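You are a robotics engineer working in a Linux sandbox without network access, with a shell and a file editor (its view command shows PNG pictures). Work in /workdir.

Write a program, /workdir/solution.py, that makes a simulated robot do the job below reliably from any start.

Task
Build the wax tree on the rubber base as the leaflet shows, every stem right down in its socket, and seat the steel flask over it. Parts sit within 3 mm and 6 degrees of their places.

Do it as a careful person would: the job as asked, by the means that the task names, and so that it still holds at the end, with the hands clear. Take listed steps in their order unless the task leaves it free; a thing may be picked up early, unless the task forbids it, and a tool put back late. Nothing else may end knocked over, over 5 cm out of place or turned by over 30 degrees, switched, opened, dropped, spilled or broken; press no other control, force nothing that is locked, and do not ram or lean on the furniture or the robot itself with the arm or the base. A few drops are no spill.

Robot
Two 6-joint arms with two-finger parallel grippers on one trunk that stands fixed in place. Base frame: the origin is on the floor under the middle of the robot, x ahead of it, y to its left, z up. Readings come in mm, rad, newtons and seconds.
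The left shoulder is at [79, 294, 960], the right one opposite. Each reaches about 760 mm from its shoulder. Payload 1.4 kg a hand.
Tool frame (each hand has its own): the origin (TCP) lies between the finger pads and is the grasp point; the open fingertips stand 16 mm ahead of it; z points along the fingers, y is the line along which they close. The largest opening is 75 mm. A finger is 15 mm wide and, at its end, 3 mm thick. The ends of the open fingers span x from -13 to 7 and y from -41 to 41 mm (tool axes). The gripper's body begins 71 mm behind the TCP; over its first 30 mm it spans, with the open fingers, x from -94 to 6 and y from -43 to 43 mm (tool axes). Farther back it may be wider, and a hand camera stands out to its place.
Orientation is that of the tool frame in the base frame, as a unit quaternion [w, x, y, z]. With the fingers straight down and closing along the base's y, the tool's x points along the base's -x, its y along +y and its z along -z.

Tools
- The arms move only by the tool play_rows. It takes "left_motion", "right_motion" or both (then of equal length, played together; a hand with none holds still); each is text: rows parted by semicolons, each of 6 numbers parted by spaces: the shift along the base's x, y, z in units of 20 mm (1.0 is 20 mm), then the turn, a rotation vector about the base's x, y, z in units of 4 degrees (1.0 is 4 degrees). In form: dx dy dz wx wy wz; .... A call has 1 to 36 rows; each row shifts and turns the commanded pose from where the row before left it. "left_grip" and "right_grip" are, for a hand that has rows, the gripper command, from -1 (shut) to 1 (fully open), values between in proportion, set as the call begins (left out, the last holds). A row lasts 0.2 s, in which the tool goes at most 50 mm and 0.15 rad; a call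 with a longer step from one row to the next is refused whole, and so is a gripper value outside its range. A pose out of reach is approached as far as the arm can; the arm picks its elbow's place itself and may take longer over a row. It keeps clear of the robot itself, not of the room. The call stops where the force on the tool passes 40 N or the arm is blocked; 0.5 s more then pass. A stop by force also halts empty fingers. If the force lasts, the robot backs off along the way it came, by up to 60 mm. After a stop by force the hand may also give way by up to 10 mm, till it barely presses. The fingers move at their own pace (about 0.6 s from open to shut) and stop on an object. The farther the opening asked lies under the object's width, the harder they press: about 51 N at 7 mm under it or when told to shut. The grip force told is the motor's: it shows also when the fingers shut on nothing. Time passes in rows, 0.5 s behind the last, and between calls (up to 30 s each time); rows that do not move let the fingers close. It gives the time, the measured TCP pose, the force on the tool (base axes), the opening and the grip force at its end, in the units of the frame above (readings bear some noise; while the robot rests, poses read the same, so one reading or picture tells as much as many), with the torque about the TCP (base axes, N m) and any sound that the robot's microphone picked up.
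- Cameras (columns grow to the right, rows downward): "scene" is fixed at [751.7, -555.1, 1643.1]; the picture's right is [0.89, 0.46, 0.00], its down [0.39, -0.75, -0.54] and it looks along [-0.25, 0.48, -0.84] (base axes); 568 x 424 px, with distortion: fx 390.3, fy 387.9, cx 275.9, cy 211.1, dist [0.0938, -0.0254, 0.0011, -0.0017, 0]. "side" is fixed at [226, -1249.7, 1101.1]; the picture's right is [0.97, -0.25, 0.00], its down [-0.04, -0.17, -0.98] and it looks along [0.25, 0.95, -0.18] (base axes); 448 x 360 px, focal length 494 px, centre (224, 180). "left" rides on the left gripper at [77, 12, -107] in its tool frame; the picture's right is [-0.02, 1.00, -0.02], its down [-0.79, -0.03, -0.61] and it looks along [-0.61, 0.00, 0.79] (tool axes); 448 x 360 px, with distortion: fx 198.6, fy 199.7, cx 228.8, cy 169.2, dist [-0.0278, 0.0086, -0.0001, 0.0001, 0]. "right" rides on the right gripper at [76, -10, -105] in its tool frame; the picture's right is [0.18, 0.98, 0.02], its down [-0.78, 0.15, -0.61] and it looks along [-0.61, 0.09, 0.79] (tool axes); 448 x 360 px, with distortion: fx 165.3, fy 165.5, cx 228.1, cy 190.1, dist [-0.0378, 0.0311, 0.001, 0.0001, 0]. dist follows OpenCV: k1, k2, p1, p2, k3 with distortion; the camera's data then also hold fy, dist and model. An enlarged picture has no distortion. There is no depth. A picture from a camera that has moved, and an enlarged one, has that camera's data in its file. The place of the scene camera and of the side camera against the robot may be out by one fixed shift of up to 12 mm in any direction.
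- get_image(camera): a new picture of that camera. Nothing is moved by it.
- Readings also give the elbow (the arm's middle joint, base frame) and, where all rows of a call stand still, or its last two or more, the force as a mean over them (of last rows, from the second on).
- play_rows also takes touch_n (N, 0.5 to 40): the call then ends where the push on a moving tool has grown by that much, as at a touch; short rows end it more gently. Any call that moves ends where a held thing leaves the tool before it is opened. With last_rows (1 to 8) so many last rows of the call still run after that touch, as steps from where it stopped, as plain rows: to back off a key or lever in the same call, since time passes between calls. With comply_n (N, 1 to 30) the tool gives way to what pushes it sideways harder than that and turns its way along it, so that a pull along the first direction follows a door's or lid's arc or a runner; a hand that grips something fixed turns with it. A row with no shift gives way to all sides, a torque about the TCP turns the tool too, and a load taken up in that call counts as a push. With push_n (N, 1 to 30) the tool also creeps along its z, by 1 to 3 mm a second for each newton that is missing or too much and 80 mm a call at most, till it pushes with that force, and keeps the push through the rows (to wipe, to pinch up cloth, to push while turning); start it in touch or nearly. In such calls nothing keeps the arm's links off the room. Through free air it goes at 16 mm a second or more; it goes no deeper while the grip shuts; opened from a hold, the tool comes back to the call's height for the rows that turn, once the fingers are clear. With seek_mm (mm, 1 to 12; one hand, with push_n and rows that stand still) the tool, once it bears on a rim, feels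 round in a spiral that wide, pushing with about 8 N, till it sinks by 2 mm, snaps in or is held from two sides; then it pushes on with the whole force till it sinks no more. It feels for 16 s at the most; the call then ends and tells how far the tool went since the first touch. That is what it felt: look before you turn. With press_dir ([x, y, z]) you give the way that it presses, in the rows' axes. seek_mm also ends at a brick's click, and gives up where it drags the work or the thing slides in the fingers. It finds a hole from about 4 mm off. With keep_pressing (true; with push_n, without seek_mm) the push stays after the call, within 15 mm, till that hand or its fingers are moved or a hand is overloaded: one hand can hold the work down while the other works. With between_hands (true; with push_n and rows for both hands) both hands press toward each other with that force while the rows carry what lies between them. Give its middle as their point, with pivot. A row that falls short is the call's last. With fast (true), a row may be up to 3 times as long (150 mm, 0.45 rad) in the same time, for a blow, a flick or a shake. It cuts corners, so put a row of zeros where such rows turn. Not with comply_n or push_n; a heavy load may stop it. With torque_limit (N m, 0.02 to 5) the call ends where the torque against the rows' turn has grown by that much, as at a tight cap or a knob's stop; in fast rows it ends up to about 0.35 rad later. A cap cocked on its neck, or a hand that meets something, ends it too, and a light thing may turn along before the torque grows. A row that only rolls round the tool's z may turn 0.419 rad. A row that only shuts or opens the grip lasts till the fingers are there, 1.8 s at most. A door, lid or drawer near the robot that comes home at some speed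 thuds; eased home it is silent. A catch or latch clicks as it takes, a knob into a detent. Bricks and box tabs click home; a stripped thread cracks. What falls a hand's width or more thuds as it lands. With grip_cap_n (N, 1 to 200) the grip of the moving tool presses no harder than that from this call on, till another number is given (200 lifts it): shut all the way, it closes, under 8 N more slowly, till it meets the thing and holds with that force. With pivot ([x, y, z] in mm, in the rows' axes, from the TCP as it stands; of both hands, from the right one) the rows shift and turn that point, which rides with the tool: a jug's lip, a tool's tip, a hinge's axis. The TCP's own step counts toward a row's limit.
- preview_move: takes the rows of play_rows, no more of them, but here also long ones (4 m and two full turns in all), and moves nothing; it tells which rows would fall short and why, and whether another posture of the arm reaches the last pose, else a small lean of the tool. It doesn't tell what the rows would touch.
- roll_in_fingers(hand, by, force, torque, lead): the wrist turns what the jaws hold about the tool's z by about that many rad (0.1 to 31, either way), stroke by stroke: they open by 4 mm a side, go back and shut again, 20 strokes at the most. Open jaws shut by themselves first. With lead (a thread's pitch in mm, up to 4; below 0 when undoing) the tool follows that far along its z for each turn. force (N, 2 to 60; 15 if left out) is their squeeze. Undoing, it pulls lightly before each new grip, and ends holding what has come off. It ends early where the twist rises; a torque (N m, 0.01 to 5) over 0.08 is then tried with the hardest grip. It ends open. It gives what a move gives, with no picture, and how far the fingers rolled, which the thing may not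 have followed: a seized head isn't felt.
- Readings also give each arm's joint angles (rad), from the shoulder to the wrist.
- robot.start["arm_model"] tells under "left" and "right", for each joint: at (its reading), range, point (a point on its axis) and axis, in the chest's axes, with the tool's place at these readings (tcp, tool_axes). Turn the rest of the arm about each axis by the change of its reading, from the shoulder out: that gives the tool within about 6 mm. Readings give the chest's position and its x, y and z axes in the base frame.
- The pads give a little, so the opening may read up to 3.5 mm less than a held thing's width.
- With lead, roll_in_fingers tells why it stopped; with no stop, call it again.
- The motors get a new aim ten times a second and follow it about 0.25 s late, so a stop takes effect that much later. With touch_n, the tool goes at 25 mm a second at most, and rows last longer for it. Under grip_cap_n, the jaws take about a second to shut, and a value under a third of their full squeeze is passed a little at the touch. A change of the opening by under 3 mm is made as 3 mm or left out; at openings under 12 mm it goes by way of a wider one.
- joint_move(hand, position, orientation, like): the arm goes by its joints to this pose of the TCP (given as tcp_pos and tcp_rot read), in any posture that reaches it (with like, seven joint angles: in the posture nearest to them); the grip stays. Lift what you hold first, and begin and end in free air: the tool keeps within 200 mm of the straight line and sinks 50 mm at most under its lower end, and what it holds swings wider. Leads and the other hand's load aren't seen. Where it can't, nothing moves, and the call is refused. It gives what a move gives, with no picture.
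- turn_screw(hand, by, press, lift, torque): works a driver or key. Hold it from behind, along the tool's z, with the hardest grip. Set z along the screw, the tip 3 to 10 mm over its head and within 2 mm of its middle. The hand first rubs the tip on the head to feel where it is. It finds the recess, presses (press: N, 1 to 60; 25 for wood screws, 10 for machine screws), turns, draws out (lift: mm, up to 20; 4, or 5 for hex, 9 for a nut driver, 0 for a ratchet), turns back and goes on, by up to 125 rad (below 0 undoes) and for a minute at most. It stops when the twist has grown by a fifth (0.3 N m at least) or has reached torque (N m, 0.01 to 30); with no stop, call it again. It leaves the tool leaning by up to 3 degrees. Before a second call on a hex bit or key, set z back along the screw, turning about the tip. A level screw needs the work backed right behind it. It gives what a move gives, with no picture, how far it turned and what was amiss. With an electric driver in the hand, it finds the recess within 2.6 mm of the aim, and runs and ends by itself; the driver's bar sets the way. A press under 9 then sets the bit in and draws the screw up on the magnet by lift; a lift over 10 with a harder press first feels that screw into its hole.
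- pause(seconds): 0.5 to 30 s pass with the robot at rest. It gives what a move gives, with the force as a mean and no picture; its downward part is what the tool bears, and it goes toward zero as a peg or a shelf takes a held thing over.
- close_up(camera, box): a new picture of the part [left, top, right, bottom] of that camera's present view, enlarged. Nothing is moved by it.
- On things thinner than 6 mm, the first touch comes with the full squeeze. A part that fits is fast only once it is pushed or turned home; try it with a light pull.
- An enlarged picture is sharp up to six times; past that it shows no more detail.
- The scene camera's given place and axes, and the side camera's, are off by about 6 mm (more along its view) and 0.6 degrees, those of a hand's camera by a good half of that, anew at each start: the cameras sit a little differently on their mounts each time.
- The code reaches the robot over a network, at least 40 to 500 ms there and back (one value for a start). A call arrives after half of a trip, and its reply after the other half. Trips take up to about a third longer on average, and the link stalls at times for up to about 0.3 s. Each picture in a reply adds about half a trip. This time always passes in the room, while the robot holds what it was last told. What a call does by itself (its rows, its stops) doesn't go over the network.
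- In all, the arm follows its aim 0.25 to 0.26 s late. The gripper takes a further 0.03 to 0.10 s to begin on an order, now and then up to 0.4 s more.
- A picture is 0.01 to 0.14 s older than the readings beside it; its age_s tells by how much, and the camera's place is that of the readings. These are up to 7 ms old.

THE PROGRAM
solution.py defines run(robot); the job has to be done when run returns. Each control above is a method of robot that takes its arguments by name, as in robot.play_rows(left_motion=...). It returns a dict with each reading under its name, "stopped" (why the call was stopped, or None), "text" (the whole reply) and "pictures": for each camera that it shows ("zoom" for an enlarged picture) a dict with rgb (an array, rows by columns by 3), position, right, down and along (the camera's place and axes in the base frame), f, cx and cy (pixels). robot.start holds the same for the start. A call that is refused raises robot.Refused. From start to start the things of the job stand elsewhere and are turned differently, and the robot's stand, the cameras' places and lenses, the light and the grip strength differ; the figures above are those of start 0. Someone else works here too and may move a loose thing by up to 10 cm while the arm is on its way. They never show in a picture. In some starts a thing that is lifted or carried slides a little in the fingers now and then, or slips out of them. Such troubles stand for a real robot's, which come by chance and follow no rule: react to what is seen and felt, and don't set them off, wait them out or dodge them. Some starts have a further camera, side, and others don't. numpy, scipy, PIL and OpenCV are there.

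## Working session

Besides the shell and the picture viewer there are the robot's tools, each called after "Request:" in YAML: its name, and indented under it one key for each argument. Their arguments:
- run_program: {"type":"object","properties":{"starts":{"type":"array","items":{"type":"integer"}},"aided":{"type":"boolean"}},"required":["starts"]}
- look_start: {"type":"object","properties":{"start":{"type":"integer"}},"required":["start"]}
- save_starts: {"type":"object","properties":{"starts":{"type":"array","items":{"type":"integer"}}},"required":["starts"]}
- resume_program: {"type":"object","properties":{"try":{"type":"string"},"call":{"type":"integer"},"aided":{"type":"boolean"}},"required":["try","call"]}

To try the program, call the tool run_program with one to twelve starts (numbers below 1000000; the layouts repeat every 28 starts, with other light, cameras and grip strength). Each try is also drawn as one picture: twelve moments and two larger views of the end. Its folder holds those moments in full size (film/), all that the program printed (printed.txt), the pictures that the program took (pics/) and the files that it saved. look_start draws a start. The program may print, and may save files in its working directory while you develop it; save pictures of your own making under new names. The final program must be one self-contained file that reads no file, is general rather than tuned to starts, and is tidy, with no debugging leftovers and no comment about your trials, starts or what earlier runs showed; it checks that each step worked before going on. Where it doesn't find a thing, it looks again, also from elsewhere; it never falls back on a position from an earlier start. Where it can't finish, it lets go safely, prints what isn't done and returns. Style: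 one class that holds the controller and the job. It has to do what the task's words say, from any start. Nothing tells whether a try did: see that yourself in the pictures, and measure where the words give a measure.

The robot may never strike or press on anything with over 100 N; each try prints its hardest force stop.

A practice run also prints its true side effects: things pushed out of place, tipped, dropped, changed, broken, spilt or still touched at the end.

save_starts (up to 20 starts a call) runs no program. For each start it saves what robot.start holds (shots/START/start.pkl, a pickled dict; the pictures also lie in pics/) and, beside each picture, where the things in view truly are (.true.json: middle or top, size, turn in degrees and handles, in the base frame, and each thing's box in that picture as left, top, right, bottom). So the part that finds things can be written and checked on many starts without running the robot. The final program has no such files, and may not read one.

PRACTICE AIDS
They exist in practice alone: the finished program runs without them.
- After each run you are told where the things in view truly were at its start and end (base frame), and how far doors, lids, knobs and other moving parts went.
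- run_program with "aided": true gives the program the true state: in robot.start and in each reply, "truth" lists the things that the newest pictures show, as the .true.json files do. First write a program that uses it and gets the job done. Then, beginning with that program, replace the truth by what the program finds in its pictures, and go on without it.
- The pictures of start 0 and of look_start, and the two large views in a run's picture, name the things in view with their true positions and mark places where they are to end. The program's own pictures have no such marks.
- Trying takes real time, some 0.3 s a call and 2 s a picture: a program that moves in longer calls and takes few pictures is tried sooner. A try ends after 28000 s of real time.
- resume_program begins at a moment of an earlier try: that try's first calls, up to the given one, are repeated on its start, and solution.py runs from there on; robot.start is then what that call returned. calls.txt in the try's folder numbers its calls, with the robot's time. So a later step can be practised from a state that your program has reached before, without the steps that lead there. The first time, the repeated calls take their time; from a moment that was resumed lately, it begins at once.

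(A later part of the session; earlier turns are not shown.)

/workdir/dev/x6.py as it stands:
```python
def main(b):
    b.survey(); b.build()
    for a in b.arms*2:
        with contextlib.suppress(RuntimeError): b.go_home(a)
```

View /workdir/v/a.png

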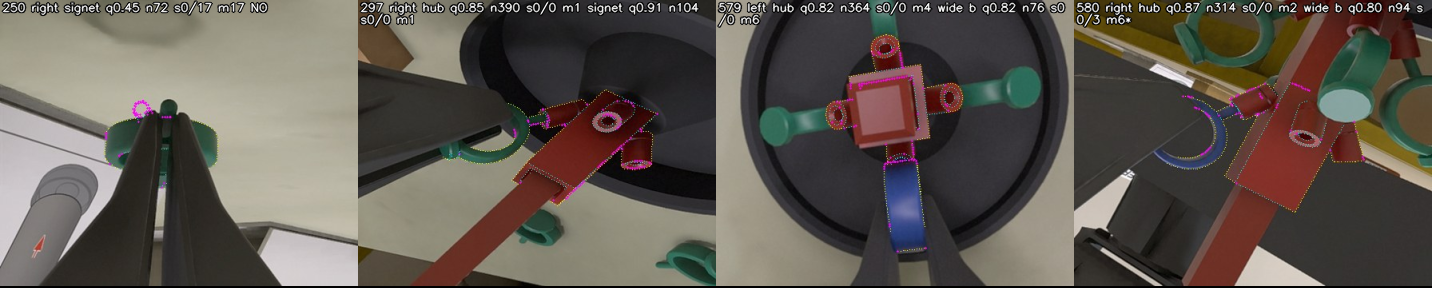

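```bash
cd /workdir; ls; wc src/*.py dev/debug.py dev/x6.py; cat mk.sh rs.sh lg.sh
```

```text
__pycache__
data
dev
lg.sh
mk.sh
pics
rs.sh
runs
shots
solution.py
src
start0
v
   151    763   5383 src/a_geom.py
   167   1422  10029 src/b_kinds.py
   257   1826  14417 src/c_vision.py
   268   1920  14644 src/d_arm.py
   152    842   7843 src/e_belief.py
   258   1899  16305 src/f_look.py
   143   1029   9036 src/g_move.py
   241   1544  13229 src/h_hand.py
   127    965   8277 src/i_plan.py
   185    904   9289 src/j_job.py
   102    767   6818 dev/debug.py
     4     11    123 dev/x6.py
  2055  13892 115393 total
#!/bin/sh
cat src/[a-y]_*.py dev/debug.py dev/$1.py > solution.py && python3 -m py_compile solution.py
#!/bin/sh
# rs.sh RUN CALL [python statements] : solution.py that resumes from a checkpoint
d=$(ls -d runs/*$1 | tail -1)
python3 - "$d" "$2" "${3:-b.build()}" > dev/xr.py <<'PY'
import sys,base64
print(f"def main(b):\n    load_state(b,base64.b64decode(STATE)); b.robot.n={sys.argv[2]}\n    {sys.argv[3]}")
print('STATE=',base64.b64encode(open(f'{sys.argv[1]}/ck/{sys.argv[2]}.pkl','rb').read()))
import pickle,zlib,numpy as np
st=pickle.load(open(sys.argv[1]+'/tape.pkl','rb'))[0]
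for p in st['pictures'].values(): p['rgb']=np.zeros_like(p['rgb'])
print('START=pickle.loads(zlib.decompress(base64.b64decode(',base64.b64encode(zlib.compress(pickle.dumps(st))),')))')
PY
./mk.sh xr
#!/bin/sh
# lg.sh RUN [from to] : log without measurement lines (or with, in a call range)
d=$(ls -d runs/*$1 | tail -1)
if [ -z "$2" ]; then grep -v '^    ' $d/log.txt; else awk -v a=$2 -v b=$3 'match($0,/\[[0-9]+\]/){n=substr($0,RSTART+1,RLENGTH-2)+0} n>=a&&n<=b' $d/log.txt; fi | sed 's/  */ /g; s/\[ /[/g; s/\.\([] ]\)/\1/g' | cut -c1-170
```

```bash
cd /workdir; cat src/a_geom.py src/b_kinds.py
```

```text
import contextlib
import functools
import itertools
import types

import cv2
import numpy as np
from scipy.linalg import block_diag
from scipy.optimize import linear_sum_assignment
from scipy.spatial import ConvexHull, KDTree
from scipy.spatial.transform import Rotation

DEG = np.pi / 180
X, Y, Z = np.eye(3)
Record = type("Record", (types.SimpleNamespace,), {"__eq__": object.__eq__, "__hash__": object.__hash__})


# ---------------------------------------------------------------- rigid motions

def unit(v):
    return v / np.maximum(np.linalg.norm(v, axis=-1, keepdims=True), 1e-12)


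def skew(v):
    return np.array([[0, -v[2], v[1]], [v[2], 0, -v[0]], [-v[1], v[0], 0]])


def pose(R=np.eye(3), p=(0, 0, 0)):
    T = np.eye(4)
    T[:3, :3], T[:3, 3] = R, p
    return T


def shift(p):
    return pose(p=p)


def turn(w):
    """The pose that turns by a rotation vector."""
    return pose(cv2.Rodrigues(np.array(w, float))[0])


def rotvec(T):
    return Rotation.from_matrix(T[..., :3, :3]).as_rotvec()


def inverse(T):
    return np.linalg.inv(T)


def apply(T, points):
    """Points moved by one pose, or by each of several poses."""
    return np.asarray(points) @ np.swapaxes(T[..., :3, :3], -1, -2) + (T[:3, 3] if T.ndim == 2 else T[:, None, :3, 3])


def nudge(T, twist):
    """T moved by a small shift and turn that are given in its own axes."""
    return T @ shift(twist[:3]) @ turn(twist[3:])


def difference(A, B):
    """The nudge that takes A to B."""
    T = inverse(A) @ B
    return np.r_[T[:3, 3], rotvec(T)]


def adjoint(T):
    R = T[:3, :3]
    return np.block([[R, skew(T[:3, 3]) @ R], [np.zeros((3, 3)), R]])


def between(A, B, share):
    """The pose that lies this share of the straight way from A to B."""
    R = turn(share * rotvec(B @ inverse(A)))[:3, :3] @ A[:3, :3]
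    return pose(R, A[:3, 3] + share * (B[:3, 3] - A[:3, 3]))


def gap(A, B):
    """Distance (mm) and angle (rad) between two poses."""
    return np.linalg.norm(A[:3, 3] - B[:3, 3]), np.linalg.norm(rotvec(A @ inverse(B)))


def spread(mm, degrees, T=np.eye(4)):
    """Covariance of a pose T from its standard deviations along and about the axes that T is given in."""
    root = np.kron(np.eye(2), T[:3, :3].T) * np.r_[np.ones(3) * mm, np.ones(3) * degrees * DEG]
    return root @ root.T


# ---------------------------------------------------------------- shapes

def loft(loops, hollow=False):
    """Closed surface through loops of points: capped, or joined end to end if hollow."""
    loops = np.asarray(loops, float)
    k, n = loops.shape[:2]
    faces = []
    for a, i in itertools.product(range(k if hollow else k - 1), range(n)):
        b, j = (a + 1) % k, (i + 1) % n
        faces += [(a * n + i, a * n + j, b * n + j), (a * n + i, b * n + j, b * n + i)]
    if not hollow:
        last = (k - 1) * n
        for i in range(1, n - 1):
            faces += [(0, i + 1, i), (last, last + i, last + i + 1)]
    points, faces = loops.reshape(-1, 3), np.array(faces)
    return points, faces if np.linalg.det(points[faces]).sum() > 0 else faces[:, ::-1]


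def lathe(profile, sides, T=np.eye(4), hollow=False, oval=1.0):
    """A (radius, height) profile turned about z. With 4 sides the radius is half a square's width."""
    angle = (np.arange(sides) + 0.5) * 2 * np.pi / sides
    circle = np.c_[np.cos(angle), oval * np.sin(angle), 0 * angle] / np.cos(np.pi / sides) ** (1 if sides == 4 else 0.5)
    return loft([apply(T, r * circle + z * Z) for r, z in profile], hollow)


def cuboid(low, high):
    corners = [(low[0], low[1]), (high[0], low[1]), (high[0], high[1]), (low[0], high[1])]
    return loft([[(x, y, z) for x, y in corners] for z in (low[2], high[2])])


def mesh(*solids):
    """Joins solids and lists each edge with its two faces."""
    starts = np.cumsum([0] + [len(points) for points, _ in solids])
    points = np.vstack([points for points, _ in solids])
    faces = np.vstack([faces + start for (_, faces), start in zip(solids, starts)])
    corners = points[faces]
    normals = unit(np.cross(corners[:, 1] - corners[:, 0], corners[:, 2] - corners[:, 0]))
    owner = {(f[i], f[(i + 1) % 3]): k for k, f in enumerate(faces.tolist()) for i in range(3)}
    edges = np.array([(a, b, k, owner[b, a]) for (a, b), k in owner.items() if a < b])
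    bend = np.sum(normals[edges[:, 2]] * normals[edges[:, 3]], axis=1)
    edges, bend = edges[bend < 0.99999], bend[bend < 0.99999]
    middle = (points.min(0) + points.max(0)) / 2
    return Record(points=points, faces=faces, normals=normals, edges=edges, sharp=bend < np.cos(38 * DEG),
                  middle=middle, radius=np.linalg.norm(points - middle, axis=1).max())


@functools.lru_cache
def studs(shape, spacing):
    """Points spread evenly over a shape's surface."""
    points = [shape.points]
    for corners in shape.points[shape.faces]:
        n = int(np.ptp(corners, axis=0).max() / spacing * 1.5) + 1
        points.append(np.array([(i, j, n - i - j) for i in range(n + 1) for j in range(n + 1 - i)]) @ corners / n)
    points = np.vstack(points)
    points = points[np.argsort(-np.linalg.norm(points - shape.middle, axis=1))]
    tree, keep = KDTree(points), np.ones(len(points), bool)
    for i, point in enumerate(points):
        if keep[i]:
            keep[tree.query_ball_point(point, 0.8 * spacing)] = False
            keep[i] = True
    return points[keep]


# ---------------------------------------------------------------- the parts (mm)

SOCKETS = [turn(k * 90 * DEG * Z) @ shift([15.11, 0, 13.64]) @ turn(35 * DEG * Y) for k in range(4)]
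SOCKET_DEPTH = 7.5
HUB_HEIGHT = 34.0
BASE_HEIGHT = 22.0
SPRUE_LENGTH = 121.0
SPRUE_DEPTH = 16.0
RACK_HEIGHT = 17.0
DISH_HEIGHT = 6.2
FINGER = np.array([(-71, -94, 26), (-66, -94.7, 26), (-52, -58.3, 25.5), (-25, -34.8, 13.7), (-10.2, -22.7, 7.7),
                   (14, -4.5, 3.2), (16, -2, 2.7)])  # at each z: the least x and the thickness


def pinches(places, width, spots, cost=0.0, rough=False, opening=19.0, press=0.0):
    """Grips that close along the y of each place, coming from all round it with the fingers wider by opening.

    spots lists where on the pads (x, z) the place may lie, and at what cost. A rough grip
    is good for fetching a thing but not for fitting it; it is aimed lower by press, to touch the bench.
    """
    return [Record(T=place @ turn(angle * DEG * Y) @ shift([-x, 0, -z]), width=width, opening=opening, cost=cost + extra, rough=rough, press=press)
            for place in places for angle in range(0, 360, 10) for x, z, extra in spots]


def wall_pinches(radius, height, width, spot, angles):
    return pinches([turn(a * DEG * Z) @ shift([0, radius, height]) @ turn(flip * Z) for a in angles for flip in (0, np.pi)], width, [spot])


def rest(T=np.eye(4), holder=0.0, wobble=0.3, rise=0.3):
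    """A way to lie on the bench, or to stand in a holder of some height, give or take some degrees and mm."""
    return Record(T=T, holder=holder, wobble=wobble, doubt=spread((15, 15, rise), (wobble, wobble, 12), T))


def falls(shape, twins):
    """The ways in which a part may come to lie when it is dropped, on the bench or on something low."""
    corners, downs = shape.points[shape.faces], []
    points = shape.points - np.average(corners.sum(1) / 4, axis=0, weights=np.linalg.det(corners))
    for down in sorted(ConvexHull(points).equations[:, :3], key=lambda down: (points @ down).max()):
        tipped = unit(down + 0.35 * unit(np.cross(down, shape.normals[::3] + 0.01)))
        if (points @ tipped.T).max(0).min() > (points @ down).max() - 0.02 and all((twins[:, :3, :3] @ other @ down).max() < 0.95 for other in downs):
            downs.append(down)
            yield rest(pose(Rotation.align_vectors([-Z], [down])[0].as_matrix(), (7 + (shape.points @ down).max()) * Z), wobble=8, rise=8)


def define(name, colour, solids, grips, rests, spacing, folds, squeeze, catch, length=0.0, play=None):
    """A kind of part, with the ways to grip it and the ways in which it may lie on the bench.

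    folds is its symmetry about z and squeeze the grip (N) that suits it. Its tip lies by length under
    its origin, and finds its way into a seat from as far off as catch. There it can still move by play.
    """
    shape, twins = mesh(*solids), np.array([turn(2 * np.pi * k / folds * Z) for k in range(folds)])
    kind = Record(name=name, colour=colour, shape=shape, studs=studs(shape, spacing), twins=twins, rests=rests, falls=list(falls(shape, twins)),
                  squeeze=squeeze, catch=catch, play=play, tip=-length * Z, stem=6.5 - length if length else -np.inf,
                  grips=Record(**{key: np.array([vars(grip)[key] for grip in grips]) for key in vars(grips[0])}))
    for way in kind.rests + kind.falls:
        way.yaws = np.arange(0, 360 / (folds if abs(way.T[2, 2]) > 0.95 else 1), 15) * DEG
        hidden = np.array([-np.inf, -np.inf, way.holder - way.T[2, 3] if way.holder else -np.inf])
        way.seen = Record(colour=colour, stem=kind.stem, shape=mesh(*[(np.maximum(points, hidden + 0.01 * points * Z), faces) for points, faces in solids]))
    return kind


def on_pad(points):
    """How far inside the edge of the pads some points of the tool's frame lie."""
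    x, _, z = np.transpose(points)
    return np.min([7 - x, 0.8 * (x - np.interp(z, *FINGER.T[:2])), 16 - z, z + 10], axis=0)


def define_ring(name, colour, radius, width, rounding, head=(), head_width=0.0):
    """A ring pattern: its middle is the origin, its stem points down z, and y goes through its hole."""
    length = radius + 13
    corners = [(radius - rounding, 1), (8.65 + rounding, 1), (8.65 + rounding, -1), (radius - rounding, -1)]
    profile = [(r + rounding * np.cos(angle), side * (width / 2 - rounding) + rounding * np.sin(angle))
               for k, (r, side) in enumerate(corners) for angle in (k + np.arange(4) / 3) * 90 * DEG]
    solids = [lathe(profile, 32, turn(90 * DEG * X), hollow=True), *head,
              lathe([(1.17, -length), (1.47, 0.3 - length), (1.47, 1 - radius)], 12)]
    grips = pinches([pose()], width, [(5, 14, 0), (10, 11, 0.2), (2.5, 13, 0.1), (0, 15, 0.3), (4, 18, 0.8), (-4, 18, 1.2), (3, 21, 1.8)])
    if head:  # a head that is caught by the pads' edge is shot out like a pip
        depths = [on_pad(apply(inverse(grip.T), head[0][0])) for grip in grips]
        grips = ([grip for grip, depth in zip(grips, depths) if depth.max() < -2]
                 + [Record(**vars(grip) | {"width": head_width}) for grip, depth in zip(grips, depths) if depth.mean() > 3.3])
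    grips += pinches([turn(angle * DEG * Y) @ shift((radius - 2.2) * X) @ turn(side * 90 * DEG * Z) for angle in range(-30, 46, 15) for side in (1, -1)],
                     radius - 7, [(-1, 14, 0.3), (2, 13.8, 0), (5, 14.5, 0.3), (7.8, 13.6, 2)], rough=True, opening=10.5)
    grips += pinches([shift((4.5 - length) * Z) @ turn(angle * DEG * Y) @ turn(90 * DEG * Z) for angle in (-12, 0, 12)],
                     3, [(-1, 14.5, 0), (2.5, 14.5, 0), (6, 14.8, 0)], rough=True, opening=12, press=1.5)
    lean = max(head_width - width, 0) / 4 / radius
    rests = [rest(shift((width / 2 + radius * lean) * Z) @ turn((90 * DEG - lean) * X), wobble=1.5),
             rest(shift((length + 7) * Z), RACK_HEIGHT, 2, 1.5)]
    if head:
        rests.append(rest(shift(head[-1][0][:, 2].max() * Z) @ turn(np.pi * X)))
    return define(name, colour, solids, grips, rests, spacing=3, folds=2, squeeze=20, catch=1.0, length=length)


SIGNET = define_ring("signet ring", "green", 11.45, 6.1, 0.9, head_width=10.8, head=[
    lathe([(6.45, 10.27), (6.95, 10.77), (6.95, 12.95), (6.45, 13.45)], 20, oval=0.777)])
BAND = define_ring("wide band", "blue", 10.93, 7.9, 0.7)
SOLITAIRE = define_ring("solitaire", "purple", 10.35, 3.95, 0.6, head_width=6.7, head=[
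    lathe([(2.95, 10.3), (3.35, 10.7), (3.35, 11.9)], 12),
    *[lathe([(0.65, 11.4), (0.65, 14.6)], 6, turn(k * 60 * DEG * Z) @ shift(2.6 * X)) for k in range(6)]])
HUB = define("hub", "red",
             [lathe([(8.05, 0), (8.05, HUB_HEIGHT), (6.0, HUB_HEIGHT), (5.15, 33.15), (5.15, 0)], 4, hollow=True),
              *[lathe([(3.57, -11), (3.57, 0), (2.45, 0), (1.6, -0.85), (1.6, -8)], 16, T) for T in SOCKETS]],
             pinches([shift(28 * Z)], 16.1, [(1, 9, 0), (1, 14, 1.5)])
             + pinches([shift(30 * Z) @ turn(a * DEG * Z) @ turn(4 * DEG * Y) for a in range(15, 90, 15)], 22, [(2, 14, 0)], 3, rough=True), [rest()],
             spacing=3.5, folds=4, squeeze=8, catch=1.3, play=spread(0.15, (0.5, 0.5, 1.5)))
SPRUE = define("sprue", "red", [lathe([(4.15, 0), (4.95, 0.8), (4.95, SPRUE_LENGTH - 1.45), (3.5, SPRUE_LENGTH)], 4)],
               [grip for z, cost in ((70, 0), (90, 0.3), (110, 0.8))
                for grip in pinches([shift(z * Z)], 9.9, [(-2, 3, 0), (1, 12, 1.5)], cost)],
               [rest(shift(4.95 * Z) @ turn(90 * DEG * X) @ shift(-60 * Z)), rest(shift(8 * Z), 28, 1, 1.5)],
               spacing=5, folds=4, squeeze=20, catch=0.9, play=spread((0.2, 0.2, 0.4), 1.2))
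BASE = define("base", "black",
              [lathe([(56, 0.8), (56, 20), (53, 20), (50.5, 17.3), (50.5, DISH_HEIGHT), (22, DISH_HEIGHT), (13, BASE_HEIGHT)], 64),
               lathe([(5.05, BASE_HEIGHT - 1), (5.05, BASE_HEIGHT + 0.02)], 4)],
              wall_pinches(53.2, 16.5, 5.5, (1, 9, 0), range(0, 90, 15)), [rest()],
              spacing=7, folds=4, squeeze=200, catch=5)
FLASK = define("flask", "steel", [lathe([(50, 0), (50, 150), (48, 150), (48, 0)], 64, hollow=True)],
               wall_pinches(49, 140, 2, (-1, 5, 0), [0]), [rest()],
               spacing=10, folds=24, squeeze=200, catch=2)
TIERS = (SIGNET, BAND, SOLITAIRE)
PARTS = (BASE, FLASK, SPRUE) + 3 * (HUB,) + 4 * TIERS


def make_seat(kind, parent, T, depth, clear=0.0):
    """A part's place on another. It goes in by depth, and is clear of the tree when lifted by clear."""
    return Record(kind=kind, parent=parent, T=T, depth=depth, clear=max(clear, depth))


@functools.cache
def sprue_seat(base):
    return make_seat(SPRUE, base, shift((BASE_HEIGHT - SPRUE_DEPTH) * Z), SPRUE_DEPTH)


@functools.cache
def hub_seat(sprue, tier):
    height = SPRUE_DEPTH + tier * HUB_HEIGHT
    return make_seat(HUB, sprue, shift(height * Z), SPRUE_LENGTH - height)


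@functools.cache
def ring_seats(hub, kind):
    return [make_seat(kind, hub, T @ shift(-kind.tip - SOCKET_DEPTH * Z), SOCKET_DEPTH) for T in SOCKETS]


@functools.cache
def flask_seat(base):
    return make_seat(FLASK, base, shift(DISH_HEIGHT * Z), 14, 132)


def cheapest_grip(kind, costs):
    """The best grip in a table of costs by twin and grip."""
    twin, k = np.unravel_index(costs.argmin(), costs.shape)
    return Record(**{key: column[k] for key, column in vars(kind.grips).items()} | {"T": kind.twins[twin] @ kind.grips.T[k]})


@functools.lru_cache
def fingers(width, margin=0):
    """The two fingers at an opening, in the tool's frame, with a margin round the pads."""
    hollows = (4.8, 4.8, 2.5, 1.3, 0, 0, 0)
    return mesh(*[loft([[(x, side * (width / 2 + y), z) for x, y in ((7 + margin, inner), (7 + margin, outer), (least, outer), (least, inner))]
                        for (z, least, outer), inner in zip(FINGER + margin * np.array([1, -0.7, 0.3]), hollows)]) for side in (1, -1)])


@functools.lru_cache
def holder(height):
    """The wood round a part that stands in a holder."""
    return mesh(cuboid((-21, -21, 0), (21, 21, height)))
```

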